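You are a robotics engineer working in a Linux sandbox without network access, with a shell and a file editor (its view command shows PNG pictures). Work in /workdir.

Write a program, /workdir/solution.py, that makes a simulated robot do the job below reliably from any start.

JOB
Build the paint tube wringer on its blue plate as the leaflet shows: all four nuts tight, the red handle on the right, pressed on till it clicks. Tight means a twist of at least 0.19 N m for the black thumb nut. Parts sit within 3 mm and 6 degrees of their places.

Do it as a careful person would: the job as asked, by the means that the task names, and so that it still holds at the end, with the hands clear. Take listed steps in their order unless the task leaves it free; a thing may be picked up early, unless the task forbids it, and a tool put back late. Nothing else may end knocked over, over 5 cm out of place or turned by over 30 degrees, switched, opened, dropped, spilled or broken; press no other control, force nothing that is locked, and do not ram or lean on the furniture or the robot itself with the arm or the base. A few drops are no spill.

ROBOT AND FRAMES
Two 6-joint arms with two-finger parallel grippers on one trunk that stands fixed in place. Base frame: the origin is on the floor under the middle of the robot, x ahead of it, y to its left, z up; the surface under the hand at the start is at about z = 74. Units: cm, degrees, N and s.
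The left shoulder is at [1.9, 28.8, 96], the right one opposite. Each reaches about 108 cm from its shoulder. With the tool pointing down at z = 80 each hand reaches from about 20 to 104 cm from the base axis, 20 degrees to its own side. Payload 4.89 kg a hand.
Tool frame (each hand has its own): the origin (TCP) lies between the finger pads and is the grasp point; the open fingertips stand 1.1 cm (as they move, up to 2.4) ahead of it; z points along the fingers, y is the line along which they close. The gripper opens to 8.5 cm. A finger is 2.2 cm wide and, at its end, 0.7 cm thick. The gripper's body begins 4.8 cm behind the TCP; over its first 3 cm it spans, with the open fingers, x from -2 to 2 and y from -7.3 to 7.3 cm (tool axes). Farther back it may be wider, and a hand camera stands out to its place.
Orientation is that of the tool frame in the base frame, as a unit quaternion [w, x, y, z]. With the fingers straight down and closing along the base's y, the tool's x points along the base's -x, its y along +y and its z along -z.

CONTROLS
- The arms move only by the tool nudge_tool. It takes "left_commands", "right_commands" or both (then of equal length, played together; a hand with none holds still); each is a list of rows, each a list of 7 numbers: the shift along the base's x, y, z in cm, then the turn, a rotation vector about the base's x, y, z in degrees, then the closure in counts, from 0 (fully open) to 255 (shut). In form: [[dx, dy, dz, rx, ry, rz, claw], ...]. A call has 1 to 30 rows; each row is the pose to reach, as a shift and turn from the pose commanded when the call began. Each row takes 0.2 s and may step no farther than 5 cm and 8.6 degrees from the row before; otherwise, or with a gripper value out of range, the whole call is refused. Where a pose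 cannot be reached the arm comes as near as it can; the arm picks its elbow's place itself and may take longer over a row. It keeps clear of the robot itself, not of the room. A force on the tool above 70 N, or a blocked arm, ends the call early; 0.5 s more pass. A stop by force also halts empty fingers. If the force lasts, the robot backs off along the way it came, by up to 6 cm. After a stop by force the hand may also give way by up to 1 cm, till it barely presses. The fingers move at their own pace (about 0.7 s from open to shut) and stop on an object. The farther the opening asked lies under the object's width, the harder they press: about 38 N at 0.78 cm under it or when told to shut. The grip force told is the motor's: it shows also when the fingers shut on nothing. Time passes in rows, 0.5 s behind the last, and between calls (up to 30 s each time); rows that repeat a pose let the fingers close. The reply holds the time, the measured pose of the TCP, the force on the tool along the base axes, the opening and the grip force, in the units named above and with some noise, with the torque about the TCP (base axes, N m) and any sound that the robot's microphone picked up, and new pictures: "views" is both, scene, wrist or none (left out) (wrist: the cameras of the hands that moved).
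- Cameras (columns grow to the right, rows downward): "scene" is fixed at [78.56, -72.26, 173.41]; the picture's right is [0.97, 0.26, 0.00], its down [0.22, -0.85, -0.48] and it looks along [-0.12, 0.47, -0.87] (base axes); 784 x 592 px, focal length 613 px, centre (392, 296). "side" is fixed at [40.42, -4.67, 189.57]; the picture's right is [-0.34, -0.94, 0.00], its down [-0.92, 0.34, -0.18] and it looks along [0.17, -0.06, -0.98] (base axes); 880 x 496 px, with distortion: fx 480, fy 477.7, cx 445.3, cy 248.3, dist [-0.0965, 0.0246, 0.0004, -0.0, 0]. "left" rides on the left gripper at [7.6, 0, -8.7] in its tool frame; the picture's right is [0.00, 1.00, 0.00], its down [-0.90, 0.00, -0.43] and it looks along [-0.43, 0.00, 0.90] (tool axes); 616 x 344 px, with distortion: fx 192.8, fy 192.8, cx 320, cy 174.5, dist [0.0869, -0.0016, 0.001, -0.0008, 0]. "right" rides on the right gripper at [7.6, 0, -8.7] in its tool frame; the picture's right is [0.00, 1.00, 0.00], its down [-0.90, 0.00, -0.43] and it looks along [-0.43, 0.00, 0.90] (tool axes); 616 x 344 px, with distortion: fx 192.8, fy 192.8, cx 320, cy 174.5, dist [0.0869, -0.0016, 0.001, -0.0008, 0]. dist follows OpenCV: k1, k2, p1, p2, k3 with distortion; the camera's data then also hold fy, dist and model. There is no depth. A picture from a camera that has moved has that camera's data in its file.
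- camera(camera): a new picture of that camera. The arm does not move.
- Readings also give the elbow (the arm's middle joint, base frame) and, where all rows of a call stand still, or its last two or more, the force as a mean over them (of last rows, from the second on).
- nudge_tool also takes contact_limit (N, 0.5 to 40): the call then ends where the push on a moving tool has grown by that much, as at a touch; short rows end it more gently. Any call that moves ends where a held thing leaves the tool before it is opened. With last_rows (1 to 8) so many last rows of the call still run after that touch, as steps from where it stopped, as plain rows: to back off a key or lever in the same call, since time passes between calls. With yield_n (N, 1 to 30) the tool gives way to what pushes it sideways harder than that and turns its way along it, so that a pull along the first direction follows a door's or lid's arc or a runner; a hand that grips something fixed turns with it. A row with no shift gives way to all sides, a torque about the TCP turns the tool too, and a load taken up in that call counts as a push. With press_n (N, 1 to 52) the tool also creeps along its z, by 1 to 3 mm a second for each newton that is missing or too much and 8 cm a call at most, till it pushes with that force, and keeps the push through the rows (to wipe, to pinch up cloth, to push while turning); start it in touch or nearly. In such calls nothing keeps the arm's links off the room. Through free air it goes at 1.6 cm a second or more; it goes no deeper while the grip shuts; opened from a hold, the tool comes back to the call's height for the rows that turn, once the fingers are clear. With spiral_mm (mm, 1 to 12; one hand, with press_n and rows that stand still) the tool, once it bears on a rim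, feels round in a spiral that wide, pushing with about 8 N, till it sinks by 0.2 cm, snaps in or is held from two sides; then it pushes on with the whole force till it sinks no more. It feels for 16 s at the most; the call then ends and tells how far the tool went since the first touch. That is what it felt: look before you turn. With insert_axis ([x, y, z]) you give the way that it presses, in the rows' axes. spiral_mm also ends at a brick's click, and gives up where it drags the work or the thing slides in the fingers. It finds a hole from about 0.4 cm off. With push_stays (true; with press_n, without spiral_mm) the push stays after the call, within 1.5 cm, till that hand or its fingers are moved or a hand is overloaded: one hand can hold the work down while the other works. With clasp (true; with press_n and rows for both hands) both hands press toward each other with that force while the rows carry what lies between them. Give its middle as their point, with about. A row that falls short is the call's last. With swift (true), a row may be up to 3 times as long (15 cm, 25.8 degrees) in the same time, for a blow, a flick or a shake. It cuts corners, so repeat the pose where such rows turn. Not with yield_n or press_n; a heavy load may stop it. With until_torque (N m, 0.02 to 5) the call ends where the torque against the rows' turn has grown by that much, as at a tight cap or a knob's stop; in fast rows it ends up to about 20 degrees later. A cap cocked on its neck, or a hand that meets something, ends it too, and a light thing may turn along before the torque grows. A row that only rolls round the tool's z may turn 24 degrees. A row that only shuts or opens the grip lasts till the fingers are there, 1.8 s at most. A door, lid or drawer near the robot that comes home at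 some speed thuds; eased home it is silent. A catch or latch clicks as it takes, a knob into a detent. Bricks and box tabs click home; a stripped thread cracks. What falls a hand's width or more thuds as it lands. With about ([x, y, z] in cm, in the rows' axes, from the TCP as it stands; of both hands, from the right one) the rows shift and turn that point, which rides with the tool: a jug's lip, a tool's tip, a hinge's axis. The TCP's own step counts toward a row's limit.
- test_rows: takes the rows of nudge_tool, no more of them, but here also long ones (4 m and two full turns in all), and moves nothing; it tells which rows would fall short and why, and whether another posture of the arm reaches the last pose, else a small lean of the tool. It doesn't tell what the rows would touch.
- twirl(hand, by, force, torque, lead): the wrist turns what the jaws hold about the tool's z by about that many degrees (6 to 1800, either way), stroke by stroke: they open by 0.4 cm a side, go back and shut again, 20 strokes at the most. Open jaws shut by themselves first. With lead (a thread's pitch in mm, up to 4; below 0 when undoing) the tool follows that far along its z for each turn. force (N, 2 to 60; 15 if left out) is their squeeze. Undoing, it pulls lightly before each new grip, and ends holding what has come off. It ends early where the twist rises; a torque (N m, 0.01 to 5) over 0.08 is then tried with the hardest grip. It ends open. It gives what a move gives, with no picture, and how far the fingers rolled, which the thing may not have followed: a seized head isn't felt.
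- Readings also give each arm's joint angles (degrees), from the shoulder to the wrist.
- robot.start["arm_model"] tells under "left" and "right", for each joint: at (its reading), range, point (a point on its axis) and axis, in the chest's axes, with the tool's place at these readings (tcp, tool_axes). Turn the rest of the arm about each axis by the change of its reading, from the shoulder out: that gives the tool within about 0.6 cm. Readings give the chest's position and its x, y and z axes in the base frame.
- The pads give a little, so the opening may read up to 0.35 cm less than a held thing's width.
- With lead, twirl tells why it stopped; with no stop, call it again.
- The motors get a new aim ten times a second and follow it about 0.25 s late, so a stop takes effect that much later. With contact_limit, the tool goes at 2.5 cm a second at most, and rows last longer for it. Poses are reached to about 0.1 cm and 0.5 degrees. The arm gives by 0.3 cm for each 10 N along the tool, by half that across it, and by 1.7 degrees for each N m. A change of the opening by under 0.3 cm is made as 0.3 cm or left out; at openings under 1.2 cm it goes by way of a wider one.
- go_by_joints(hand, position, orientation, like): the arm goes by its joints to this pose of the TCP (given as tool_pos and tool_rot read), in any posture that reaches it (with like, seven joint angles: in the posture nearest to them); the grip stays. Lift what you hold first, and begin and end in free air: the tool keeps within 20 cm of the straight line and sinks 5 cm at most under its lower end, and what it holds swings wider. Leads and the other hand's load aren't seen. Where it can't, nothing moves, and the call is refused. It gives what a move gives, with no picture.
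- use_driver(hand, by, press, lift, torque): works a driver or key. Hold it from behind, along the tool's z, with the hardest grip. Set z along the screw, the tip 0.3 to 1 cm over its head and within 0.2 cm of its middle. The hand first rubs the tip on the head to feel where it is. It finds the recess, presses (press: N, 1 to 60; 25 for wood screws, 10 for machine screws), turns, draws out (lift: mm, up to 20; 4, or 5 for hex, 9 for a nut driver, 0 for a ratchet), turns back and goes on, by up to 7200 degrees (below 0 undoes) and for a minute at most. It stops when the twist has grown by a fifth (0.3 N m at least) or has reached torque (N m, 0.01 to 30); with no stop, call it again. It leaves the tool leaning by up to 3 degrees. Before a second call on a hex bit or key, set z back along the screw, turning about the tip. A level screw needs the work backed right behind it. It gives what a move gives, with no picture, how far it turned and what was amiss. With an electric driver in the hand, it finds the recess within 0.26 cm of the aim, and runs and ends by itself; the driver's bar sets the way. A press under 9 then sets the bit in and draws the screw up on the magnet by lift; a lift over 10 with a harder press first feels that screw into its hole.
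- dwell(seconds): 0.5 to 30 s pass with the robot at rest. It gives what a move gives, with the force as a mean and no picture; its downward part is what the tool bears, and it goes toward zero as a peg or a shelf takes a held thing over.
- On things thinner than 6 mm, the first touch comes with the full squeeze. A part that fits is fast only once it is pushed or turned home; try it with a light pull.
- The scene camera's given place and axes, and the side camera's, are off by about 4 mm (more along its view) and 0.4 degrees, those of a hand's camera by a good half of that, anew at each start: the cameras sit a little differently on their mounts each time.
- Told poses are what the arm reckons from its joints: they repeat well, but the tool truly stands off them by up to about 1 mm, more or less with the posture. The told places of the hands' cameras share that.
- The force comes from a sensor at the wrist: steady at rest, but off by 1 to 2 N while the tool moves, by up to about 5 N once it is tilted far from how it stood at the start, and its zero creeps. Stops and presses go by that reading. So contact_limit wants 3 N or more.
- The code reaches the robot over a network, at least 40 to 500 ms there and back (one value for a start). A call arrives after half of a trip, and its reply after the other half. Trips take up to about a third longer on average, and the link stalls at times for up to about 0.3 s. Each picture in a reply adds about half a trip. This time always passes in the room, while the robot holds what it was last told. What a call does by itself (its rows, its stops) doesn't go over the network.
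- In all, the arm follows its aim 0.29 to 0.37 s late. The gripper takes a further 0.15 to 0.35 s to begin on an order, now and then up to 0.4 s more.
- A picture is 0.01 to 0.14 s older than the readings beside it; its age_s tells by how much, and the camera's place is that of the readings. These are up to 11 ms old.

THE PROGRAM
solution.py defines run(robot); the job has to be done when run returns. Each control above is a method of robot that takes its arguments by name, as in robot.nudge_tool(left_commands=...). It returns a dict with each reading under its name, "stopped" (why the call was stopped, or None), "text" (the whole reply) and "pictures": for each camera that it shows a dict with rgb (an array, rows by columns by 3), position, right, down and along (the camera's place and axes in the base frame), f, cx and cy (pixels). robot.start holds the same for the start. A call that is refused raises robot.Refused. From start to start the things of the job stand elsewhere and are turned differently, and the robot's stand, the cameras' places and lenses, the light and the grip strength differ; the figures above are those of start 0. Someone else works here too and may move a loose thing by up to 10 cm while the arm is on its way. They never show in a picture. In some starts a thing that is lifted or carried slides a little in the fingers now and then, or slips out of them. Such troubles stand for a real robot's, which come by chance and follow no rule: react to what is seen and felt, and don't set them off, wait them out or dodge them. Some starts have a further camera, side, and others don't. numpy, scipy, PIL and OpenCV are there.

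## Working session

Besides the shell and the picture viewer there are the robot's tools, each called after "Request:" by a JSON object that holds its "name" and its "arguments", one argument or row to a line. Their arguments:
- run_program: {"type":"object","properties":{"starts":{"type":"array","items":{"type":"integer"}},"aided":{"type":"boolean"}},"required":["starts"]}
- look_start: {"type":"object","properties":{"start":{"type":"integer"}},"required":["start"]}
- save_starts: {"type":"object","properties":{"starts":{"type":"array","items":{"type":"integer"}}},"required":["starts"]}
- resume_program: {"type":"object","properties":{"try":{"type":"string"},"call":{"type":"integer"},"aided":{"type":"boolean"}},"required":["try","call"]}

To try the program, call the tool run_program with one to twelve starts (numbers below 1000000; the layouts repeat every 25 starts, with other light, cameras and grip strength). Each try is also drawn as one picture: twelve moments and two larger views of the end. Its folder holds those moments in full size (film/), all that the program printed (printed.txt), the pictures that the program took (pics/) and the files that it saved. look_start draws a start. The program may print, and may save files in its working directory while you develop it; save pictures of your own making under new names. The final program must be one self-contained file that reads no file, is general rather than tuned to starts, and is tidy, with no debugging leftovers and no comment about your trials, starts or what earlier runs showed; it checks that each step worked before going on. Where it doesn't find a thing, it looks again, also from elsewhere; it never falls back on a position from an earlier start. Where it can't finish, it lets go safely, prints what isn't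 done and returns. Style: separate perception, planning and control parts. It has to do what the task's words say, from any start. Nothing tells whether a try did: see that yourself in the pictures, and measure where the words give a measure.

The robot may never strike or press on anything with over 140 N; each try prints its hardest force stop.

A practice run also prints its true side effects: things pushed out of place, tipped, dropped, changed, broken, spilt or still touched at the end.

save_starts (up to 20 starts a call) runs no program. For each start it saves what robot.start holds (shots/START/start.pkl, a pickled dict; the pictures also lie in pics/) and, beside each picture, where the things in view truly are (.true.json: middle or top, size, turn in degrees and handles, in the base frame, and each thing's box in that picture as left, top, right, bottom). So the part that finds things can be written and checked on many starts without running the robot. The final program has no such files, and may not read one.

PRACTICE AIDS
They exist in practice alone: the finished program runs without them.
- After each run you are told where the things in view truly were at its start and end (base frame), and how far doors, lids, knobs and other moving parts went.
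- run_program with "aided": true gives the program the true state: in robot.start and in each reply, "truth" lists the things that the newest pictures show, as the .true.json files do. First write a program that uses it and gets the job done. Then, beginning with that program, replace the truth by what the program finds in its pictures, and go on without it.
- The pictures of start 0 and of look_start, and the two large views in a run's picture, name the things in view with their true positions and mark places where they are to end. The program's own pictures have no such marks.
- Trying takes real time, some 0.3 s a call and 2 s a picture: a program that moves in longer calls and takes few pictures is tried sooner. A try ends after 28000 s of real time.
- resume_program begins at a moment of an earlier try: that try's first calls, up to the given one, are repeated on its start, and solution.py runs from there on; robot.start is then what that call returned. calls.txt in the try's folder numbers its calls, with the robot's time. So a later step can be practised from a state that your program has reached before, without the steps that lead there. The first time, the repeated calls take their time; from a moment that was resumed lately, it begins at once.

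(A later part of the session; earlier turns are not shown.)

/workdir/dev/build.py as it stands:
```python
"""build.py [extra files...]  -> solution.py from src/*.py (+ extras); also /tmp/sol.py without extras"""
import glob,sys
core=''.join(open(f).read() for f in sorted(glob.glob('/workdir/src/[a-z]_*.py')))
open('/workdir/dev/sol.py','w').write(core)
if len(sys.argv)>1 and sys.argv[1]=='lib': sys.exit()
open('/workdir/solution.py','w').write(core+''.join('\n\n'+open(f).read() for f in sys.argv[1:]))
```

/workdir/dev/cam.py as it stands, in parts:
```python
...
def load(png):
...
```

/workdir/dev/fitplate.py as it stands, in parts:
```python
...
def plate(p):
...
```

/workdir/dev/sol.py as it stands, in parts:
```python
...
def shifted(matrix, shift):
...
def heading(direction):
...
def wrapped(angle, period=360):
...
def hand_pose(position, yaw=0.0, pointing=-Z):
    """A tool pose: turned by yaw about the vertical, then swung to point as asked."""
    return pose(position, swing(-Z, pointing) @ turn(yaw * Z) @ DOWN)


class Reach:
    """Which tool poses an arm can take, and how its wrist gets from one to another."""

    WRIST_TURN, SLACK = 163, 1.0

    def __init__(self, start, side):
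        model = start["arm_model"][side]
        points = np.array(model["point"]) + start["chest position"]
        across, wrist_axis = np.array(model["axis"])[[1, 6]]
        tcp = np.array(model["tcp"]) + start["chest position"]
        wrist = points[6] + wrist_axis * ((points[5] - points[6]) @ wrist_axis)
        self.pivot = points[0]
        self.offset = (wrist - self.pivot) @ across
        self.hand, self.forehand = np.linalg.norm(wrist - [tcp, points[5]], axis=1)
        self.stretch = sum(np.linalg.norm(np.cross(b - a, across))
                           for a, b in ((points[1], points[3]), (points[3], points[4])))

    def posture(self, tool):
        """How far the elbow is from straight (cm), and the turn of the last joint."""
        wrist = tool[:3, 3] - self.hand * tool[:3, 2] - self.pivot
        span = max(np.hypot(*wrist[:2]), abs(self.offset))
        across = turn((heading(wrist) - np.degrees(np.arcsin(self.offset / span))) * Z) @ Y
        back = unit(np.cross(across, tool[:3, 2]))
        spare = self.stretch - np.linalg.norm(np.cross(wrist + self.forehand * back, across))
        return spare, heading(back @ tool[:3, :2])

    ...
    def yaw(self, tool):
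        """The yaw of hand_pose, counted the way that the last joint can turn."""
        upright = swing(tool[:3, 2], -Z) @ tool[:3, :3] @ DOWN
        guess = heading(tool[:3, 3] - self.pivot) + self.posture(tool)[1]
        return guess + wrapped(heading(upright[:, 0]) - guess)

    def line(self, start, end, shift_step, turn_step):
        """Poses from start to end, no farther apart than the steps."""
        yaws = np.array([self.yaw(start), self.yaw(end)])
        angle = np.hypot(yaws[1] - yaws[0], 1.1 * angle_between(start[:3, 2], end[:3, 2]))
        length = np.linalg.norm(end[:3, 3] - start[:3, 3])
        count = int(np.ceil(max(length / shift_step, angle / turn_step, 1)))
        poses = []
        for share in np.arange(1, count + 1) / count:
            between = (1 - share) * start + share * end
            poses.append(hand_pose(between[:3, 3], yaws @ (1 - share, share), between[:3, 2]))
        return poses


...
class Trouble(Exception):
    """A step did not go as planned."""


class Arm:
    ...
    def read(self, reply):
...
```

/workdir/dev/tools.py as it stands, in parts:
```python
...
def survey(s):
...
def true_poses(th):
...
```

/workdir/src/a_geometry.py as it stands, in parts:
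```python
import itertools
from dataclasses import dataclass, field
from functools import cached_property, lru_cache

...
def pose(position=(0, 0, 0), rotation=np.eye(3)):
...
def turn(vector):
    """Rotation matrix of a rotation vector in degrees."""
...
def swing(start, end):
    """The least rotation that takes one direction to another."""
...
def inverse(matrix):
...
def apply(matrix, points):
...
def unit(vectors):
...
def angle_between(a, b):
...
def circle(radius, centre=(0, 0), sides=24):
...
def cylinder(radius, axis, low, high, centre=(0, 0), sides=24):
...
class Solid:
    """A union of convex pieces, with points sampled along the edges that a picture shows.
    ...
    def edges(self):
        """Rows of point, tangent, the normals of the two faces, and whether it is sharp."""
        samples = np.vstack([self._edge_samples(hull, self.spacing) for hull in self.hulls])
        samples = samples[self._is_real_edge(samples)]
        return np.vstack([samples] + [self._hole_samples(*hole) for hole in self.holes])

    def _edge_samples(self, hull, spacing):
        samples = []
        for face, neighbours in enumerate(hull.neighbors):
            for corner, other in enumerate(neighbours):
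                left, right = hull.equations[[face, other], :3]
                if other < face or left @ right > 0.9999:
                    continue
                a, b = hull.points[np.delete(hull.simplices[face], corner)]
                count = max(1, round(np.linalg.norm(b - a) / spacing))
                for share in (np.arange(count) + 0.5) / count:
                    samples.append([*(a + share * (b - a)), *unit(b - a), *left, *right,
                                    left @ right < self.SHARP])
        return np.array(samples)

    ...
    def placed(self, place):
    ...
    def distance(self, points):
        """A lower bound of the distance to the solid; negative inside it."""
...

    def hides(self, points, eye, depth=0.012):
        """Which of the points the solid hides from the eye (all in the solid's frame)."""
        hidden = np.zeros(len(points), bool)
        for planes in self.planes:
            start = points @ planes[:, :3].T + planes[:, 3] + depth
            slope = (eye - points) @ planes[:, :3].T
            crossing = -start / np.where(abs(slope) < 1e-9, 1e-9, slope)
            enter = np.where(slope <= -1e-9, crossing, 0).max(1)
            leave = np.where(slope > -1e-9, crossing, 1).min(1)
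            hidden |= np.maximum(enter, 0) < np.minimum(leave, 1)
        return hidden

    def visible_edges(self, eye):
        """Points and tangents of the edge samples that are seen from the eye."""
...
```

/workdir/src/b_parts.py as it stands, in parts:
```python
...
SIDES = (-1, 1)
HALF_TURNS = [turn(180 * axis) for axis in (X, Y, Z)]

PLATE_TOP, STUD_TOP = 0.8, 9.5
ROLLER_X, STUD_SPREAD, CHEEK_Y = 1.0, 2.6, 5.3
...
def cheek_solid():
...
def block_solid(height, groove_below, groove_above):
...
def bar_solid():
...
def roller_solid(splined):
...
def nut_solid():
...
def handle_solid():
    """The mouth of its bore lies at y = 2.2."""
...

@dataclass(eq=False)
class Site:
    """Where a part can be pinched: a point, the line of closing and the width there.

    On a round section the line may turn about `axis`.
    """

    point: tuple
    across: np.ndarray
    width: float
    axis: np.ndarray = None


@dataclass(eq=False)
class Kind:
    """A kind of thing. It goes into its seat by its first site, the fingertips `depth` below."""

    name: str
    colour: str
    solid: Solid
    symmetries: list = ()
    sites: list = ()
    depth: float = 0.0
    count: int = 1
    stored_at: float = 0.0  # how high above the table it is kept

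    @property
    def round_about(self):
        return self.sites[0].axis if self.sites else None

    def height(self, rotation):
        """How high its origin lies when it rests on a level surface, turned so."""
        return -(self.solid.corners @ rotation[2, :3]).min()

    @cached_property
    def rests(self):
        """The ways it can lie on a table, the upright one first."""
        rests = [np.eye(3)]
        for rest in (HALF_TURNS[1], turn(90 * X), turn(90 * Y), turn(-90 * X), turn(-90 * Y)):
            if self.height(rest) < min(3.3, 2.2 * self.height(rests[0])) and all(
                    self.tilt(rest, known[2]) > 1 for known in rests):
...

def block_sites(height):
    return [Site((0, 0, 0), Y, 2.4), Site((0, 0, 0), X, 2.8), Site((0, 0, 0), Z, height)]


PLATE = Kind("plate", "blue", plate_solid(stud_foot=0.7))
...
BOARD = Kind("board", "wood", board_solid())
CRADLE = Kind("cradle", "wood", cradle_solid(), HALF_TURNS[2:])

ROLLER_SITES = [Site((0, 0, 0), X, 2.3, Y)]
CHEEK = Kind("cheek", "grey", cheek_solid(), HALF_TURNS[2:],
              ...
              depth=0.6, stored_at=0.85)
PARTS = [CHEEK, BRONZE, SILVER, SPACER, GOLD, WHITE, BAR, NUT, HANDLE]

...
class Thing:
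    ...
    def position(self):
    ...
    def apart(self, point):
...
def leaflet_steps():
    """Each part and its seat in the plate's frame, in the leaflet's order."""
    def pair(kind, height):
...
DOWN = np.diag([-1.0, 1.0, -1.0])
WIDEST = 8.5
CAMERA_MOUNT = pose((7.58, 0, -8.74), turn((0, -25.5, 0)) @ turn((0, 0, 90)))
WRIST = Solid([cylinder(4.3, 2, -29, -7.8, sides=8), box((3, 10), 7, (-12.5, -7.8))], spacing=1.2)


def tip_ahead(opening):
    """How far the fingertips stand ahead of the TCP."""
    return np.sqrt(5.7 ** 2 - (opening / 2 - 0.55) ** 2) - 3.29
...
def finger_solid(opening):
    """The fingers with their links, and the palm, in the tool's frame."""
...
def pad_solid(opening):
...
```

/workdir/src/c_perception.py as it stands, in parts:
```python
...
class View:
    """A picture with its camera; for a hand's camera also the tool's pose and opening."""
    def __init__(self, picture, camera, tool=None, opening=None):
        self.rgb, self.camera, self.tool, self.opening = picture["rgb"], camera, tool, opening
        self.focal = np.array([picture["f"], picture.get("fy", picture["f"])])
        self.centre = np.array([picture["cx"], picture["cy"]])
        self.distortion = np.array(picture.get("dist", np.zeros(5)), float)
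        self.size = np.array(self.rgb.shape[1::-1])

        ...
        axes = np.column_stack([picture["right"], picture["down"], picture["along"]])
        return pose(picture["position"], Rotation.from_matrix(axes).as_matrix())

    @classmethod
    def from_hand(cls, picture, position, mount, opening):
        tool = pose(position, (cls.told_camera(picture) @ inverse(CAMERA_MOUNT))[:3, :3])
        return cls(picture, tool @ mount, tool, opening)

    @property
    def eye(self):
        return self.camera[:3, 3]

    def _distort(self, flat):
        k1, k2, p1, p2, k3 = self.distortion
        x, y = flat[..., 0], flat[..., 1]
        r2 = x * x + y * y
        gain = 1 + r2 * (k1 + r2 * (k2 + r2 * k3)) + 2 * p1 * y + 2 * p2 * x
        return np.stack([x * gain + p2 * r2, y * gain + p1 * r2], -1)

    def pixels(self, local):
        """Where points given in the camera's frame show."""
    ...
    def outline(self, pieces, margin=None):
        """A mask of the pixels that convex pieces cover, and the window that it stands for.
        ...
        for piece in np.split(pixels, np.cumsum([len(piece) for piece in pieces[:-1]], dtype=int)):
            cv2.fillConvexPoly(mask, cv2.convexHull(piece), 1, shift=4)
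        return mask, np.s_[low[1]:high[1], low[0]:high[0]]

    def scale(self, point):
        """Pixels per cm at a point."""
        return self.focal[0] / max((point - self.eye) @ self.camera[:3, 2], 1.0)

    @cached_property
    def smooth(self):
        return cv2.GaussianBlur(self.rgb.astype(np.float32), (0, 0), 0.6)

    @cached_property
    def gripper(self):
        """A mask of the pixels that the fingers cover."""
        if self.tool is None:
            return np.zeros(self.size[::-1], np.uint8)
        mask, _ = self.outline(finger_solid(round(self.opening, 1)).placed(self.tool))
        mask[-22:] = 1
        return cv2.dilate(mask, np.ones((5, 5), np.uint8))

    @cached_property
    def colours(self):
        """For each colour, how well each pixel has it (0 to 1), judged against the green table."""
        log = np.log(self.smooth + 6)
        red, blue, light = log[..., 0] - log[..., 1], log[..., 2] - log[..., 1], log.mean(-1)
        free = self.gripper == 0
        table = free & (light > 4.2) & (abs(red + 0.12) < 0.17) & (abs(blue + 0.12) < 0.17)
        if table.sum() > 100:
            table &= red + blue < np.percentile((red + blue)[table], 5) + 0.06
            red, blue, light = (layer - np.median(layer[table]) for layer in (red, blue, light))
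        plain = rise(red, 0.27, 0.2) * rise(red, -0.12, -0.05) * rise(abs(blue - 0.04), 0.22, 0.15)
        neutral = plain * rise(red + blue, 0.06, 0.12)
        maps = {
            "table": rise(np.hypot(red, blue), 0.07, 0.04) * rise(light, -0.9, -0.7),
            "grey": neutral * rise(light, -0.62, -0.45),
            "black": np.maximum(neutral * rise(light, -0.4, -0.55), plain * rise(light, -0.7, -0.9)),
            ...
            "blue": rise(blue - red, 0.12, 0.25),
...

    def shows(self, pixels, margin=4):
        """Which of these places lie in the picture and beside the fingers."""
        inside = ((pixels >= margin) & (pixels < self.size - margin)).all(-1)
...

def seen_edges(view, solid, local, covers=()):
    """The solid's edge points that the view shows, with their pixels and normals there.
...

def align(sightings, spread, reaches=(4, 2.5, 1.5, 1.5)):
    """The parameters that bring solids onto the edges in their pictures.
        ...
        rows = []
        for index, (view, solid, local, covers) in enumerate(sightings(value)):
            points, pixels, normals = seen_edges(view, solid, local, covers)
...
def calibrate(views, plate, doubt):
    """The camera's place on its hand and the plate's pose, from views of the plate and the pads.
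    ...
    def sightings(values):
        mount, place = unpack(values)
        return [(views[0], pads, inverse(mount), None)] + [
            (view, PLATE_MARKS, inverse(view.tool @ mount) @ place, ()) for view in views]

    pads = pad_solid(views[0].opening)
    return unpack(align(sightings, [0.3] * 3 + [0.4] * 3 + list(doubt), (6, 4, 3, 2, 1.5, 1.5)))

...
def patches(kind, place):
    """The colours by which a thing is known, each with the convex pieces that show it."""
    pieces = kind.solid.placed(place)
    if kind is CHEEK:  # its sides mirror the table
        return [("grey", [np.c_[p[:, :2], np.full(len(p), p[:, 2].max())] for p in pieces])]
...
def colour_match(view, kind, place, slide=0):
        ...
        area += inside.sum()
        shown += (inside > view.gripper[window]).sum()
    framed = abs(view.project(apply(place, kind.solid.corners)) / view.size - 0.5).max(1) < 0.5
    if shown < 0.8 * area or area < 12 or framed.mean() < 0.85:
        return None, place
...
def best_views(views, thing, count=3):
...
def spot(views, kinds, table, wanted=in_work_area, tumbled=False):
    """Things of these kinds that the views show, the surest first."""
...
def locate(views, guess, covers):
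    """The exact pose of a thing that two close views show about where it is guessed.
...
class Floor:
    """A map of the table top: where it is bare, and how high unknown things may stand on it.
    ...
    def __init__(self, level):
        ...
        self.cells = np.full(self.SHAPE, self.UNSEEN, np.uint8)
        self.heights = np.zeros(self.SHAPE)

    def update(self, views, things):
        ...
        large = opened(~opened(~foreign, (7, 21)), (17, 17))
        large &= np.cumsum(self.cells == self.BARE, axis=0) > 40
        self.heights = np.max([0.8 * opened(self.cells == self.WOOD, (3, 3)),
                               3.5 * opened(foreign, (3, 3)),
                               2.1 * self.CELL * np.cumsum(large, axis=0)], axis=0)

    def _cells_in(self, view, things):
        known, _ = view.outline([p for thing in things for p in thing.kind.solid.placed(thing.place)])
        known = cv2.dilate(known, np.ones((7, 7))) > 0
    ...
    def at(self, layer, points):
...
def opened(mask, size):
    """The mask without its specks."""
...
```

```bash
cd /workdir && cp -r src /tmp/src_old && python - <<'E'
import re
# ---------- geometry
p='src/a_geometry.py'; s=open(p).read()
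s=s.replace("import itertools\nfrom dataclasses import dataclass, field\n","import copy\nimport itertools\nfrom dataclasses import dataclass, replace\n")
s=s.replace('''    def hides(self, points, eye, depth=0.012):
        """Which of the points the solid hides from the eye (all in the solid's frame)."""
        hidden = np.zeros(len(points), bool)
        for planes in self.planes:
            start = points @ planes[:, :3].T + planes[:, 3] + depth
''','''    def gap(self, points, far):
        """The least distance of any of the points, or `far` if none is nearer."""
        low, high = self.corners.min(0) - far, self.corners.max(0) + far
        near = points[((points > low) & (points < high)).all(1)]
        return min(far, self.distance(near).min()) if len(near) else far

    def hides(self, points, eye):
        """Which of the points the solid hides from the eye (all in the solid's frame)."""
        hidden = np.zeros(len(points), bool)
        for planes in self.planes:
            start = points @ planes[:, :3].T + planes[:, 3] + 0.012
''')
s=s.replace('''    def _edge_samples(self, hull, spacing):''','''    @cached_property
    def probes(self):
        """Points on the corners and edges, thinned out, to test for collisions with."""
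        points = np.vstack([self.corners, self.edges[:, :3]])
        return points[np.unique(np.round(points / 0.3), axis=0, return_index=True)[1]]

    def _edge_samples(self, hull):''').replace("self._edge_samples(hull, self.spacing)","self._edge_samples(hull)").replace("np.linalg.norm(b - a) / spacing","np.linalg.norm(b - a) / self.spacing")
open(p,'w').write(s)

# ---------- parts
p='src/b_parts.py'; s=open(p).read()
a=s.index('@dataclass(eq=False)\nclass Site'); b=s.index('def block_sites')
s=s[:a]+'''@dataclass(eq=False)
class Site:
    """Where a part can be pinched: a point, the line of closing and the width there.

    The line may turn about `axis` by the angles in `rolls`.
    """

    point: tuple
    across: np.ndarray
    width: float
    axis: np.ndarray = None
    rolls: tuple = (0,)


@dataclass(eq=False)
class Kind:
    """A kind of thing. It goes into its seat by its first site."""

    name: str
    colour: str
    solid: Solid
    symmetries: list = ()
    sites: list = ()
    round_about: np.ndarray = None
    count: int = 1
    depth: float = 0.0  # how far the fingertips reach past the first site
    stored_at: float = 0.0  # how high above the table it is kept
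    mouth: float = 0.0  # how high above the table its origin is when it begins to go in
    short: float = 0.0  # how far above its seat it stops while the fingers hold it

    def height(self, rotation):
        """How high its origin lies when it rests on a level surface, turned so."""
        return -(self.solid.corners @ rotation[2, :3]).min()

    @cached_property
    def rests(self):
        """The ways it can lie on a table, from upright to upside down."""
        ways = [np.eye(3), *(turn(90 * axis) for axis in (X, -X, Y, -Y)), HALF_TURNS[1]]
        highest = min(3.3, 2.2 * self.height(ways[0]))
        return sorted((way for way in ways if self.height(way) < highest), key=self.tilt)

    def alike(self, place):
        """The poses that look the same as this one."""
        return [place] + [place @ pose(rotation=symmetry) for symmetry in self.symmetries]

    def tilt(self, place):
        """By how much a thing turned so leans from upright."""
        ups = [twin[2, :3] for twin in self.alike(pose(rotation=place[:3, :3]))]
        if self.round_about is None:
            return min(angle_between(up, Z) for up in ups)
        wanted = angle_between(Z, self.round_about)
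        return min(abs(angle_between(up, self.round_about) - wanted) for up in ups)

    def levelled(self, place, within):
        """The pose swung onto the way of resting that it is within some degrees of, if any."""
        if self.round_about is None:
            aims = [(axis * np.sign(axis[2]), Z) for axis in place[:3, :3].T]
        else:
            axis = place[:3, :3] @ self.round_about
            aims = [(axis, unit(axis * (1, 1, 0))), (axis, Z * np.sign(axis[2]))]
        now, aim = min(aims, key=lambda pair: angle_between(*pair))
        if angle_between(now, aim) < within:
            return pose(place[:3, 3], swing(now, aim) @ place[:3, :3])
        return None


'''+s[b:]
a=s.index('ROLLER_SITES ='); b=s.index('PARTS = [')
s=s[:a]+'''ALL_ROUND = range(-180, 180, 15)
ROLLER_SITES = [Site((0, 0, 0), X, 2.3, Y, ALL_ROUND)]
CHEEK_SITES = [Site((0, 0, 1.6), X, 7.6), Site((2.4, 0, 1.6), Y, 1.6)]
BAR_SITES = [Site((0, 0, 0), X, 7.6), Site((0, 0, 0), Y, 1.6), Site((0, 0, 0), Z, 1.0)]

CHEEK = Kind("cheek", "grey", cheek_solid(), HALF_TURNS[2:], CHEEK_SITES,
             count=2, depth=0.95, mouth=STUD_TOP + 3.15)
BRONZE = Kind("bronze block", "yellow", block_solid(1.5, False, True), HALF_TURNS[2:],
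              block_sites(1.5), count=2, depth=0.5, mouth=CHEEK_TOP + 0.75)
SPACER = Kind("black spacer", "black", block_solid(2.5, True, True), HALF_TURNS,
              block_sites(2.5), count=2, depth=-0.1, mouth=CHEEK_TOP + 1.25)
WHITE = Kind("white block", "grey", block_solid(1.4, True, False), HALF_TURNS[2:],
             block_sites(1.4), count=2, mouth=CHEEK_TOP + 0.7, short=0.5)
SILVER = Kind("silver roller", "grey", roller_solid(False), HALF_TURNS[2:], ROLLER_SITES, Y,
              depth=0.5, stored_at=1.55, mouth=CHEEK_TOP + 0.5, short=0.4)
GOLD = Kind("gold roller", "yellow", roller_solid(True), [], ROLLER_SITES, Y,
            depth=0.7, stored_at=1.55, mouth=CHEEK_TOP + 0.5)
BAR = Kind("red bar", "red", bar_solid(), HALF_TURNS, BAR_SITES,
           count=2, depth=0.3, stored_at=1.6, mouth=STUD_TOP + 0.5)
NUT = Kind("thumb nut", "black", nut_solid(), [turn(90 * k * Z) for k in (1, 2, 3)],
           [Site((0, 0, 0.2), Y, 2.4, Z, range(0, 90, 15))], Z,
           count=4, depth=0.45, stored_at=0.3, mouth=STUD_TOP + 0.65, short=0.45)
HANDLE = Kind("red handle", "red", handle_solid(), HALF_TURNS[1:2],
              [Site((0, -0.9, 0), X, 5.78, Y, range(-15, 16, 3))], depth=0.6, stored_at=0.85)
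'''+s[b:]
s=s.replace("PLATE_TOP, STUD_TOP = 0.8, 9.5","PLATE_TOP, CHEEK_TOP, STUD_TOP = 0.8, 7.1, 9.5")
s=s.replace('''    @property
    def upright(self):
        return self.kind.tilt(self.place) < 3

''','''    @property
    def pieces(self):
        return self.kind.solid.placed(self.place)

''')
s=s.replace('''spacing=1.2)

''','''spacing=1.2)
WRIST_JOINTS = Solid([cylinder(4.5, 1, -5.5, 10, sides=8), cylinder(4.5, 0, -5.5, 19, (10, 0), 8)],
                     spacing=1.5)

''')
open(p,'w').write(s)

# ---------- perception: occlusion by masks instead of covers
p='src/c_perception.py'; s=open(p).read()
s=s.replace('''    def gripper(self):
        """A mask of the pixels that the fingers cover."""''','''    def hidden(self):
        """A mask of the pixels that the fingers cover."""''')
s=s.replace("self.gripper","self.hidden").replace("view.gripper","view.hidden")
s=s.replace('''    def shows(self, pixels, margin=4):
        """Which of these places lie in the picture and beside the fingers."""''','''    def behind(self, things, height):
        """The view with those parts of the things hidden too that rise above a height."""
        pieces = [np.maximum(piece, (-np.inf, -np.inf, height))
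                  for thing in things for piece in thing.pieces if piece[:, 2].max() > height]
        if not pieces:
            return self
        view = copy.copy(self)
        view.hidden = self.hidden | cv2.dilate(self.outline(pieces)[0], np.ones((3, 3)))
        view.colours = {name: layer * (view.hidden == 0) for name, layer in self.colours.items()}
        return view

    def shows(self, pixels, margin=4):
        """Which of these places lie in the picture and are not hidden."""''')
s=s.replace('''    @property
    def eye(self):''','''    def remounted(self, mount):
        """The same view, given a better estimate of the camera's place on its hand."""
        return View(self.picture, self.tool @ mount, self.tool, self.opening)

    @property
    def eye(self):''')
s=s.replace('''        self.rgb, self.camera, self.tool, self.opening = picture["rgb"], camera, tool, opening
''','''        self.picture, self.camera, self.tool, self.opening = picture, camera, tool, opening
        self.rgb = picture["rgb"]
''')
a=s.index('def seen_edges('); b=s.index('def align(')
s=s[:a]+'''def seen_edges(view, solid, local):
    """The solid's edge points that the view shows, with their pixels and normals there.

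    local is the solid's pose in the camera's frame.
    """
    points, tangents = solid.visible_edges(inverse(local)[:3, 3])
    pixels = view.pixels(apply(local, points))
    along = unit(view.pixels(apply(local, points + 0.01 * tangents)) - pixels)
    shown = view.shows(pixels)
    return points[shown], pixels[shown], along[shown, ::-1] * (1, -1)


'''+s[b:]
s=s.replace("(view, solid, local, covers)","(view, solid, local)").replace(", covers=()","").replace(", covers)",")").replace(", covers]","]").replace("@ place, ()) for","@ place) for")
s=s.replace("[(views[0], pads, inverse(mount), None)]","[(unmasked, pads, inverse(mount))]").replace("    pads = pad_solid(views[0].opening)\n","    pads, unmasked = pad_solid(views[0].opening), View(views[0].picture, views[0].camera)\n")
s=s.replace("pieces = kind.solid.placed(place)\n    if kind is CHEEK","pieces = kind.solid.placed(place)\n    if kind is CHEEK")
s=s.replace("[p for thing in things for p in thing.kind.solid.placed(thing.place)]","[piece for thing in things for piece in thing.pieces]")
s=s.replace("if shown < 0.8 * area","if shown < 0.5 * area")
open(p,'w').write(s)
E
grep -n "covers" src/*.py; cat >> src/c_perception.py <<'E'


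class Bench:
    """All that is known to stand on the table."""

    def __init__(self, plate):
        self.plate, self.level = plate, plate.position[2]
        self.fixed, self.loose, self.mistaken = [plate], [], []
        self.floor = Floor(self.level)

    @property
    def things(self):
        return self.fixed + self.loose

    @property
    def headroom(self):
        """A height that clears every loose part, wherever it may have been put meanwhile."""
        tops = [piece[:, 2].max() for thing in self.loose for piece in thing.pieces]
        return max(tops + [self.level + 4]) + 1.2

    def missing(self, kind):
        return kind.count - sum(thing.kind is kind for thing in self.things)

    def take_stock(self, views):
        """Enter the board, the parts and the rollers' cradle."""
        self.floor.update(views, self.fixed)
        self.fixed += [board for board in spot(views, [BOARD], self.level) if board.score > 0.5][:1]
        self.admit(spot(views, PARTS, self.level))
        rollers = [thing for thing in self.loose if thing.kind in (SILVER, GOLD)]
        if len(rollers) == 2 and abs(rollers[0].apart(rollers[1].position) - 5.7) < 0.7:
            middle = (rollers[0].position + rollers[1].position) / 2
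            self.fixed.append(Thing(CRADLE, pose((*middle[:2], self.level), rollers[0].place[:3, :3])))
        self.floor.update(views, self.things)

    def search(self, views, kind):
        """Enter parts of a kind that are missing, however they lie."""
        self.admit(spot(views, [kind], self.level, tumbled=True))
        self.floor.update(views, self.things)

    def admit(self, sighted):
        """Enter the likeliest of the sighted parts, as far as such parts are missing."""
        for thing in sorted(sighted, key=self.promise, reverse=True):
            known = any(other.kind.solid.distance(apply(inverse(other.place), thing.position)) < 0.1
                        or alike(thing, other, 1.2, 180) for other in self.things + self.mistaken)
            if self.missing(thing.kind) > 0 and self.promise(thing) > 0.25 and not known:
                self.loose.append(thing)

    def promise(self, thing):
        """A sighting's score, less for one far off or on the leaflet."""
        around = thing.position[:2] + circle(2.5, sides=8)
        odd = thing.apart(self.plate.position) > 50 or self.floor.at(self.floor.large, around).any()
        return thing.score - 0.3 * odd

    def others(self, thing):
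        return [other for other in self.things if other is not thing]

    def unmasked(self, views, thing):
        """The views without what hides the thing in them."""
        return [view.behind(self.others(thing), thing.position[2] + 0.3) for view in views]

    def clearance(self, shapes, without=None, far=2.0):
        """How near the shapes come to the table or to anything on it (`far` at most)."""
        least = far
        for solid, place in shapes:
            points = apply(place, solid.probes)
            ground = self.level + self.floor.at(self.floor.heights, points)
            least = min(least, (points[:, 2] - ground).min() + 0.15)
            low, high = points.min(0) - far, points.max(0) + far
            for thing in self.others(without):
                other = thing.kind.solid
                if np.linalg.norm(np.clip(thing.position, low, high) - thing.position) < other.radius:
                    local = inverse(thing.place) @ place
                    least = min(least, other.gap(apply(local, solid.probes), far),
                                solid.gap(apply(inverse(local), other.probes), far))
        return least

    def free_spots(self, room):
        """Points of bare table with so much room around them."""
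        free = (self.floor.heights == 0) & (self.floor.cells != Floor.UNSEEN)
        free = (~opened(~free, (2, 2))).astype(np.uint8)
        for thing in self.things:
            cells = (np.vstack(thing.pieces)[:, :2] - Floor.CORNER) / Floor.CELL
            cv2.fillConvexPoly(free, cv2.convexHull(cells[:, ::-1].astype(np.int32)), 0)
        roomy = cv2.distanceTransform(free, cv2.DIST_L2, 5) * Floor.CELL > room
        return self.floor.points[::4, ::4][roomy[::4, ::4]]
E
python - <<'E'
p='/workdir/src/c_perception.py'; s=open(p).read()
s=s.replace('''        self.heights = np.zeros(self.SHAPE)
''','''        self.large, self.heights = np.zeros(self.SHAPE, bool), np.zeros(self.SHAPE)
''')
s=s.replace('''        large &= np.cumsum(self.cells == self.BARE, axis=0) > 40
''','''        self.large = large & (np.cumsum(self.cells == self.BARE, axis=0) > 40)
        widened = cv2.dilate(self.large.astype(np.uint8), np.ones((5, 5)))
''').replace("np.cumsum(large, axis=0)]","np.cumsum(widened, axis=0)]")
open(p,'w').write(s)
E
sed -n '/^def spot/,/^class Floor/p' src/c_perception.py
```

```text
def spot(views, kinds, table, wanted=in_work_area, tumbled=False):
    """Things of these kinds that the views show, the surest first."""
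    rough = [(guess, view) for kind in kinds for view in views
             for guess in guesses(view, kind, kind.rests if tumbled else kind.rests[:1],
                                  table + (0.3 if tumbled else kind.stored_at), wanted)]
    tried, found = [], []
    for guess, view in sorted(rough, key=lambda pair: pair[0].apart(pair[1].eye)):
        if any(alike(guess, other, 0.7, 20) for other in tried + found):
            continue
        tried.append(guess)
        kind, near = guess.kind, best_views(views, guess) or [view]
        place = guess.place
        loose = 0.4 if tumbled or kind is NUT else 0
        if loose:
            place = at_best_height(near, guess, view.eye, (-0.6, 4.5 if tumbled else 0.9))
        if colour_score(near, kind, place) > 0.2:
            place = climb(near, kind, place, [0.3, 0.3, loose, 0, 0, 15 / kind.solid.radius])
            place = fit(near, edge_solid(kind), place, [0.5, 0.5, loose + 0.05, 0, 0, 8],
                        reaches=(3, 2, 1.5))
            found.append(rated(near, kind, place))
    surest = []
    for thing in sorted(found, key=lambda thing: -thing.score - 0.02 * thing.kind.solid.radius):
        if thing.score > 0.25 and not any(overlap(thing, other) for other in surest):
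            surest.append(thing)
    return sorted(surest, key=lambda thing: -thing.score)


def at_best_height(views, thing, eye, span):
    """The thing's pose, moved along the line of sight from the eye to where all views agree."""
    sight = (thing.position - eye) / (thing.position - eye)[2]
    places = [shifted(thing.place, lift * sight) for lift in sorted(np.arange(*span, 0.3), key=abs)]
    return max(places, key=lambda place: colour_score(views, thing.kind, place))


# ---- Looking closely at one thing ----

def refined(views, kind, place):
    """The thing at the nearest pose that fits the views; level, unless it clearly leans."""
    def fitted(start, lean):
        start = climb(views, kind, start, [0.25, 0.25, 0.25, lean, lean, swivel])
        place = fit(views, kind.solid, start, [0.3, 0.3, 0.3, lean, lean, swivel])
        return rated(views, kind, place)

    swivel = min(20 / kind.solid.radius, 8)
    level = kind.levelled(place, within=3)
    leaning = fitted(place, swivel)
    if level is None:
        level = kind.levelled(leaning.place, within=1.5 * swivel)
    if level is None:
        return leaning
    level = fitted(level, 0)
    return leaning if leaning.evidence > 1.1 * level.evidence else level


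def attitudes(kind):
    """Rotations spread over all the ways that a thing of the kind can lie."""
    height = np.linspace(0.99, -0.99, 100)
    around = np.arange(100) * np.pi * (3 - np.sqrt(5))
    directions = np.c_[np.cos(around), np.sin(around), height / np.sqrt(1 - height ** 2)]
    if kind.round_about is not None:
        return [swing(kind.round_about, direction) for direction in directions]
    return [turn(yaw * Z) @ swing(direction, Z) for direction in directions[::2]
            for yaw in range(0, 360, 20)]


def likeliest(views, kind, places, count):
    """Of many rough poses, the few unlike ones that the views' colours favour."""
    chosen = []
    for place in sorted(places, key=lambda place: -colour_score(views, kind, place)):
        if not any(alike(Thing(kind, place), Thing(kind, other), 1, 25) for other in chosen):
            chosen.append(place)
        if len(chosen) == count:
            break
    return chosen


def locate(views, guess):
    """The exact pose of a thing that two close views show about where it is guessed.

    It is tried as guessed, lying in each of its ways, and leaning in any way.
    """
    kind = guess.kind
    first = refined(views, kind, guess.place)
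    middle = first.position
    tries = [place for rest in kind.rests for place in likeliest(
        views, kind, [pose(middle, turn(yaw * Z) @ rest) for yaw in range(0, 360, 15)], 3)]
    tries += likeliest(views, kind, [pose(middle, rotation) for rotation in attitudes(kind)], 8)
    return max([first] + [refined(views, kind, place) for place in tries],
               key=lambda thing: thing.evidence)


# ---- What is known of the table ----

class Floor:
```

```bash
cd /workdir && cat > src/d_planning.py <<'E'


# ======================================================================================
# Planning
# ======================================================================================

STANDOFF = 4.0
STEEPEST = 62


class Trouble(Exception):
    """A step did not go as planned."""


def hand_pose(position, yaw=0.0, pointing=-Z):
    """A tool pose: turned by yaw about the vertical, then swung to point as asked."""
    return pose(position, swing(-Z, pointing) @ turn(yaw * Z) @ DOWN)


def backed(tool, distance=STANDOFF):
    return tool @ pose(-distance * Z)


def lean(tool):
    return angle_between(tool[:3, 2], -Z)


class Reach:
    """Which tool poses an arm can take, and how its wrist gets from one to another."""

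    def __init__(self, start, side):
        model = start["arm_model"][side]
        points = np.array(model["point"]) + start["chest position"]
        across, wrist_axis = np.array(model["axis"])[[1, 6]]
        tcp = np.array(model["tcp"]) + start["chest position"]
        wrist = points[6] + wrist_axis * ((points[5] - points[6]) @ wrist_axis)
        self.pivot = points[0]
        self.offset = (wrist - self.pivot) @ across
        self.hand, self.forehand = np.linalg.norm(wrist - [tcp, points[5]], axis=1)
        self.stretch = sum(np.linalg.norm(np.cross(b - a, across))
                           for a, b in ((points[1], points[3]), (points[3], points[4])))

    def _wrist(self, tool):
        """The wrist's place from the pivot, the normal of the arm's plane, and the way back."""
        wrist = tool[:3, 3] - self.hand * tool[:3, 2] - self.pivot
        span = max(np.hypot(*wrist[:2]), abs(self.offset))
        across = turn((heading(wrist) - np.degrees(np.arcsin(self.offset / span))) * Z) @ Y
        return wrist, across, unit(np.cross(across, tool[:3, 2]))

    def wrist_frame(self, tool):
        """The pose of WRIST_JOINTS."""
        wrist, across, back = self._wrist(tool)
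        inward = -np.sign(self.offset) * across
        return pose(wrist + self.pivot, np.column_stack([inward, back, np.cross(inward, back)]))

    def posture(self, tool):
        """How far the elbow is from straight (cm), and the turn of the last joint."""
        wrist, across, back = self._wrist(tool)
        spare = self.stretch - np.linalg.norm(np.cross(wrist + self.forehand * back, across))
        return spare, heading(back @ tool[:3, :2])

    def allows(self, *tools, slack=1.0):
        return all(slack < spare < self.stretch - 25 and abs(twist) < 172 - 5 * slack
                   for spare, twist in map(self.posture, tools))

    def drawn_in(self, tool):
        """The pose, moved toward the arm's pivot as far as is needed to reach it."""
        inward = unit((self.pivot - tool[:3, 3]) * (1, 1, 0))
        for _ in range(20):
            if self.posture(tool)[0] < 1.0:
                tool = shifted(tool, inward)
        return tool

    def yaw(self, tool):
        """The yaw of hand_pose, counted the way that the last joint can turn."""
        upright = swing(tool[:3, 2], -Z) @ tool[:3, :3] @ DOWN
        guess = heading(tool[:3, 3] - self.pivot) + self.posture(tool)[1]
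        return guess + wrapped(heading(upright[:, 0]) - guess)

    def line(self, start, end, shift_step, turn_step):
        """Poses from start to end, no farther apart than the steps."""
        yaws = np.array([self.yaw(start), self.yaw(end)])
        angle = abs(yaws[1] - yaws[0]) + 1.1 * angle_between(start[:3, 2], end[:3, 2])
        length = np.linalg.norm(end[:3, 3] - start[:3, 3])
        count = int(np.ceil(max(length / shift_step, angle / turn_step, 1)))
        poses = []
        for share in np.arange(1, count + 1) / count:
            between = (1 - share) * start + share * end
            poses.append(hand_pose(between[:3, 3], yaws @ (1 - share, share), between[:3, 2]))
        return poses


@dataclass(eq=False)
class Grasp:
    """A way to hold a part. `held` is the part's pose in the tool's frame."""

    kind: Kind
    held: np.ndarray
    width: float
    opening: float
    fit_for_seat: bool

    def tool(self, place):
        return place @ inverse(self.held)


def grasps(thing):
    """The ways to pinch a thing, each with the tool's pose, the best first."""
    kind, found = thing.kind, []
    place = unrolled(thing)
    for twin, site, sign in itertools.product(kind.alike(place), kind.sites, SIDES):
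        for roll, pitch in itertools.product(site.rolls, range(0, 360, 10)):
            frame = twin if site.axis is None else twin @ pose(rotation=turn(roll * site.axis))
            closing = sign * site.across
            pointing = turn(pitch * site.across) @ (X if site.across is Z else -Z)
            slant = angle_between(frame[:3, :3] @ pointing, -Z)
            if slant > STEEPEST:
                continue
            rotation = np.column_stack([np.cross(closing, pointing), closing, pointing])
            straight = site is kind.sites[0] and pitch == 0
            deepest, least = (kind.depth, kind.depth - 0.3) if straight else (0.75, kind.shallowest)
            for depth, gap in itertools.product(np.arange(deepest, least - 0.01, -0.15), (1.2, 0.7)):
                grip = pose(site.point + (depth - tip_ahead(site.width)) * pointing, rotation)
                cost = (angle_between(pointing, -Z) + 0.5 * slant + 30 * (deepest - depth)
                        + 15 * (1.2 - gap) + 8 * kind.sites.index(site))
                opening = round(min(site.width + gap, WIDEST), 1)
                found.append((cost, Grasp(kind, inverse(grip), site.width, opening, straight),
                              frame @ grip))
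    return sorted(found, key=lambda entry: entry[0])


def unrolled(thing):
    """The thing's pose; a round one is rolled so that its line of closing is level."""
    kind, rotation = thing.kind, thing.place[:3, :3]
    if kind.round_about is None:
        return thing.place
    level = np.cross(Z + 0.001 * X, rotation @ kind.round_about)
    across = rotation @ kind.sites[0].across
    roll = np.degrees(np.arctan2(np.cross(across, level) @ rotation @ kind.round_about,
                                 across @ level))
    return thing.place @ pose(rotation=turn(roll * kind.round_about))


class Planner:
    """Plans the moves of one arm among the things on the bench."""

    def __init__(self, bench, reach):
        self.bench, self.reach = bench, reach

    def shapes(self, tool, opening, grasp=None):
        shapes = [(finger_solid(round(opening, 1)), tool), (WRIST, tool),
                  (WRIST_JOINTS, self.reach.wrist_frame(tool))]
        return shapes + ([(grasp.kind.solid, tool @ grasp.held)] if grasp else [])

    def clearance(self, tool, opening, grasp=None, without=None):
        return self.bench.clearance(self.shapes(tool, opening, grasp), without)

    def lowest(self, tool, opening, grasp=None):
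        return min(apply(place, solid.corners)[:, 2].min()
                   for solid, place in self.shapes(tool, opening, grasp))

    def route(self, start, goal, opening, grasp=None):
        """Poses that lead clear of everything to the goal: up, across and down."""
        ends = (start, goal)
        height = max(start[2, 3], goal[2, 3])
        if np.linalg.norm(start[:2, 3] - goal[:2, 3]) > 8:
            hang = max(end[2, 3] - self.lowest(end, opening, grasp) for end in ends)
            height = max(height, self.bench.headroom + hang)
        margins = [min(0.8, self.clearance(end, opening, grasp) - 0.15) for end in ends]
        for front, lift in itertools.product((np.inf, self.bench.plate.position[0]), (0, 2, 4, 7, 11)):
            up, over = (self.reach.drawn_in(pose((min(end[0, 3], front), end[1, 3], height + lift),
                                                 end[:3, :3])) for end in ends)
            legs = [(start, up, margins[0]), (up, over, 1.0), (over, goal, margins[1])]
            if all(self.reach.allows(tool, slack=0.2)
                   and self.clearance(tool, opening, grasp) > margin
                   for a, b, margin in legs for tool in self.reach.line(a, b, 2.0, 12)):
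                return up, over, goal
        raise Trouble("there is no clear way for the arm")

    def viewpoints(self, thing, now):
        """Two poses from which the hand's camera sees the thing closely, from different sides."""
        outward = heading(thing.position - self.reach.pivot)
        for slant, distance in itertools.product((0, 15, 30, 45), (8, 10.5, 13, 16)):
            pointing = turn(outward * Z) @ turn(-slant * Y) @ -Z
            tools = {yaw: hand_pose(thing.position - distance * pointing, outward + yaw, pointing)
                     for yaw in range(-150, 151, 30)}
            costs = {yaw: 400 * self._hidden_share(thing, tool) for yaw, tool in tools.items()
                     if self.reach.allows(tool) and self.clearance(tool, WIDEST) > 1.5
                     and self.lowest(tool, WIDEST) > self.bench.headroom - 0.5}
            pairs = [(a, b) for a in costs for b in costs if 90 <= abs(a - b) <= 150]
            if pairs:
                a, b = min(pairs, key=lambda pair: costs[pair[0]] + costs[pair[1]]
                           + abs(abs(pair[0] - pair[1]) - 120) + 0.3 * abs(pair[1])
                           + 0.2 * abs(self.reach.yaw(now) - outward - pair[0]))
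                return tools[a], tools[b]
        raise Trouble(f"the camera cannot get near the {thing.kind.name}")

    def _hidden_share(self, thing, tool):
        eye = apply(tool, CAMERA_MOUNT[:3, 3])
        points = apply(thing.place, 0.8 * thing.kind.solid.probes[::3])
        hidden = np.zeros(len(points), bool)
        for other in self.bench.others(thing):
            if other.apart(thing.position) < other.kind.solid.radius + 12:
                local = inverse(other.place)
                hidden |= other.kind.solid.hides(apply(local, points), apply(local, eye))
        return hidden.mean()

    def can_take(self, thing, grasp, tool, margin):
        return (self.reach.allows(tool, shifted(tool, 2 * Z), backed(tool))
                and self.clearance(tool, grasp.width, without=thing) > margin
                and all(self.clearance(backed(tool, back), grasp.opening) > margin
                        for back in (0, 2, STANDOFF)))

    def grasp_for_seat(self, thing):
        """A grasp by which the thing can go straight into its seat, and the tool's pose."""
        options = [(cost + 0.02 * abs(self.reach.posture(tool)[1]), grasp, tool)
                   for cost, grasp, tool in grasps(thing) if grasp.fit_for_seat]
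        for margin in (0.34, 0.22):
            for _, grasp, tool in sorted(options, key=lambda option: option[0]):
                if self.can_take(thing, grasp, tool, margin):
                    return grasp, tool
        return None

    def grasp_to_shift(self, thing):
        """A grasp by which the thing can be set down handier: upright or more nearly so."""
        kind, options = thing.kind, grasps(thing)
        for rest, margin in itertools.product(kind.rests, (0.34, 0.22)):
            if kind.tilt(rest) > max(1, kind.tilt(thing.place) - 30):
                break
            for _, grasp, tool in options:
                if (lean(grasp.tool(pose(rotation=rest))) < STEEPEST
                        and self.can_take(thing, grasp, tool, margin)
                        and self.set_down_pose(grasp, tool, [rest]) is not None):
                    return replace(grasp, fit_for_seat=False), tool
        return None

    def set_down_pose(self, grasp, now, rests):
        """A tool pose that stands the held part on bare table, handy to the plate."""
        kind, plate = grasp.kind, self.bench.plate.position
        spots = self.bench.free_spots(kind.solid.radius + 4.5)
        spots = spots[(spots[:, 0] < plate[0] + 2) & (np.linalg.norm(spots - plate, axis=1) < 32)]
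        ways = np.linalg.norm(spots - now[:3, 3], axis=1) + 2 * np.linalg.norm(spots - plate, axis=1)
        for rest, spot_ in itertools.product(rests, spots[np.argsort(ways)][:25:5]):
            tools = [grasp.tool(pose(spot_ + kind.height(rest) * Z, turn(yaw * Z) @ rest))
                     for yaw in range(0, 360, 30)]
            for tool in sorted(tools, key=lambda tool: abs(self.reach.yaw(tool) - self.reach.yaw(now))):
                if (lean(tool) < STEEPEST
                        and self.reach.allows(tool, shifted(tool, 3 * Z), backed(tool), slack=3)
                        and self.clearance(tool, grasp.width) > 0.15
                        and self.clearance(shifted(tool, 3 * Z), WIDEST, grasp) > 1):
                    return tool
        return None

    def seat_pose(self, grasp, seat, now):
        """The tool's pose when the held part is in its seat."""
        tools = [grasp.tool(twin) for twin in grasp.kind.alike(seat)]
        tools = [tool for tool in tools if lean(tool) < 25 and self.reach.allows(tool)]
        if not tools:
            raise Trouble(f"the seat of the {grasp.kind.name} is out of reach")
        return min(tools, key=lambda tool: abs(self.reach.posture(tool)[1])
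                   + 0.2 * abs(self.reach.yaw(tool) - self.reach.yaw(now)))
E
python - <<'E'
p='/workdir/src/b_parts.py'; s=open(p).read()
s=s.replace('''    def height(self, rotation):''','''    @property
    def shallowest(self):
        """The least depth at which the fingertips still hold it."""
        return -0.45 if self.round_about is None and self.height(np.eye(3)) > 0.6 else 0.1

    def height(self, rotation):''')
open(p,'w').write(s)
E
python dev/build.py lib
cat > dev/t_plan.py <<'E'
import sys; sys.path.insert(0,'/workdir/dev')
from tools import *
from t_survey import cal as cal0
def bench_of(s):
    f=f'/tmp/bench{s}.pkl'; K={k.name:k for k in PARTS+[BOARD,PLATE,CRADLE]}
    if not os.path.exists(f):
        vs,th=survey(s)
        R=[v for v in vs if v.side=='right' and v.tag!='lean']; L=[v for v in vs if v.side=='left']
        P=spot(R[:6],[PLATE],74)[0]; m,P.place=calibrate(best_views(R,P,9),shifted(P.place,(0,0,74-P.position[2])),(1,1,.01,3))
        ml,_=calibrate(L,P.place,(.03,.03,.03,.05))
        V=[v.remounted(m if v.side=='right' else ml) for v in vs if v.tag=='survey']
        B=Bench(P); B.take_stock(V)
        lean=[v.remounted(m) for v in vs if v.tag=='lean']
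        for i in range(0,len(lean),3):
            g=min((t for t in B.loose if t.kind is NUT),key=lambda t:t.apart(lean[i].tool[:3,3])); g.place=locate(B.unmasked([lean[i],lean[i+2]],g),g).place
        B.floor.update(V+lean,B.things)
        pickle.dump(([(t.kind.name,t.place,t.score) for t in B.fixed],[(t.kind.name,t.place,t.score) for t in B.loose],B.floor,th),open(f,'wb'))
    a,b,F,th=pickle.load(open(f,'rb'))
    a,b=[[Thing(K[n],p,sc) for n,p,sc in l] for l in (a,b)]
    B=Bench(a[0]); B.fixed,B.loose,B.floor=a,b,F
    return B,th
st=pickle.load(open('/workdir/shots/0/start.pkl','rb'))
if __name__=='__main__':
  for s in [int(a) for a in sys.argv[1:]]:
    B,th=bench_of(s); PL={k:Planner(B,Reach(st,k)) for k in ('right','left')}
    miss=[k.name for k,T,_ in true_poses(th) if not any(x.kind is k and x.apart(T[:3,3])<1 for x in B.loose)]
    print('==',s,[t.kind.name for t in B.fixed],len(B.loose),miss); now=hand_pose((70,-10,95))
    for kind,seat in leaflet_steps():
        t0=time.time(); x=[t for t in B.loose if t.kind is kind][0]; seat=B.plate.place@pose(seat)
        g=PL['right'].grasp_for_seat(x); side='right'; note=''
        if g is None:
            for side in sorted(PL,key=lambda k:x.apart(PL[k].reach.pivot)):
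                g=PL[side].grasp_to_shift(x)
                if g: break
        try:
            P=PL[side]; a,b=P.viewpoints(x,now); P.route(now,a,8.5); P.route(a,b,8.5)
            if g is None: note='NO GRASP'
            else:
                G,T=g; P.route(b,backed(T),G.opening); B.loose.remove(x)
                if not G.fit_for_seat:
                    D=P.set_down_pose(G,T,kind.rests[:1]); P.route(shifted(T,2*Z),shifted(D,3*Z),G.width,G); note='relay %s to %s'%(side,D[:2,3].round(0))
                else:
                    D=P.seat_pose(G,seat,T); hv=shifted(D,(0,-3,0) if kind is HANDLE else (0,0,kind.mouth+74-seat[2,3]+1.2)); P.route(shifted(T,2*Z),hv,G.width,G)
                if lean(T)>1 or note or G.opening-G.width<.85 or lean(a)>1: note+=' lean %.0f open+%.1f w%.1f tips %.2f view %.0f'%(lean(T),G.opening-G.width,G.width,tip_ahead(G.width)-G.held[2,3],lean(a))
        except Trouble as e: note+=' TROUBLE '+str(e)
        if x in B.loose: B.loose.remove(x)
        B.fixed.append(Thing(kind,seat))
        if note or time.time()-t0>3: print('  ',kind.name,x.position.round(0),note,'t%.1f'%(time.time()-t0))
E
time (python dev/t_plan.py 25 28 30 32 40 44 > /tmp/o1 2>&1 &  python dev/t_plan.py 26 29 35 47 48 38 > /tmp/o2 2>&1; wait); cat /tmp/o1 /tmp/o2
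```

```text
Traceback (most recent call last):
  File "/workdir/dev/t_plan.py", line 25, in <module>
    B,th=bench_of(s); PL={k:Planner(B,Reach(st,k)) for k in ('right','left')}
         ~~~~~~~~^^^
  File "/workdir/dev/t_plan.py", line 9, in bench_of
    P=spot(R[:6],[PLATE],74)[0]; m,P.place=calibrate(best_views(R,P,9),shifted(P.place,(0,0,74-P.position[2])),(1,1,.01,3))
      ~~~~~~~~~~~~~~~~~~~~~~^^^
IndexError: list index out of range
Traceback (most recent call last):
  File "/workdir/dev/t_plan.py", line 25, in <module>
    B,th=bench_of(s); PL={k:Planner(B,Reach(st,k)) for k in ('right','left')}
         ~~~~~~~~^^^
  File "/workdir/dev/t_plan.py", line 9, in bench_of
    P=spot(R[:6],[PLATE],74)[0]; m,P.place=calibrate(best_views(R,P,9),shifted(P.place,(0,0,74-P.position[2])),(1,1,.01,3))
      ~~~~~~~~~~~~~~~~~~~~~~^^^
IndexError: list index out of range
real	0m0.719s
user	0m0.990s
sys	0m0.105s
```

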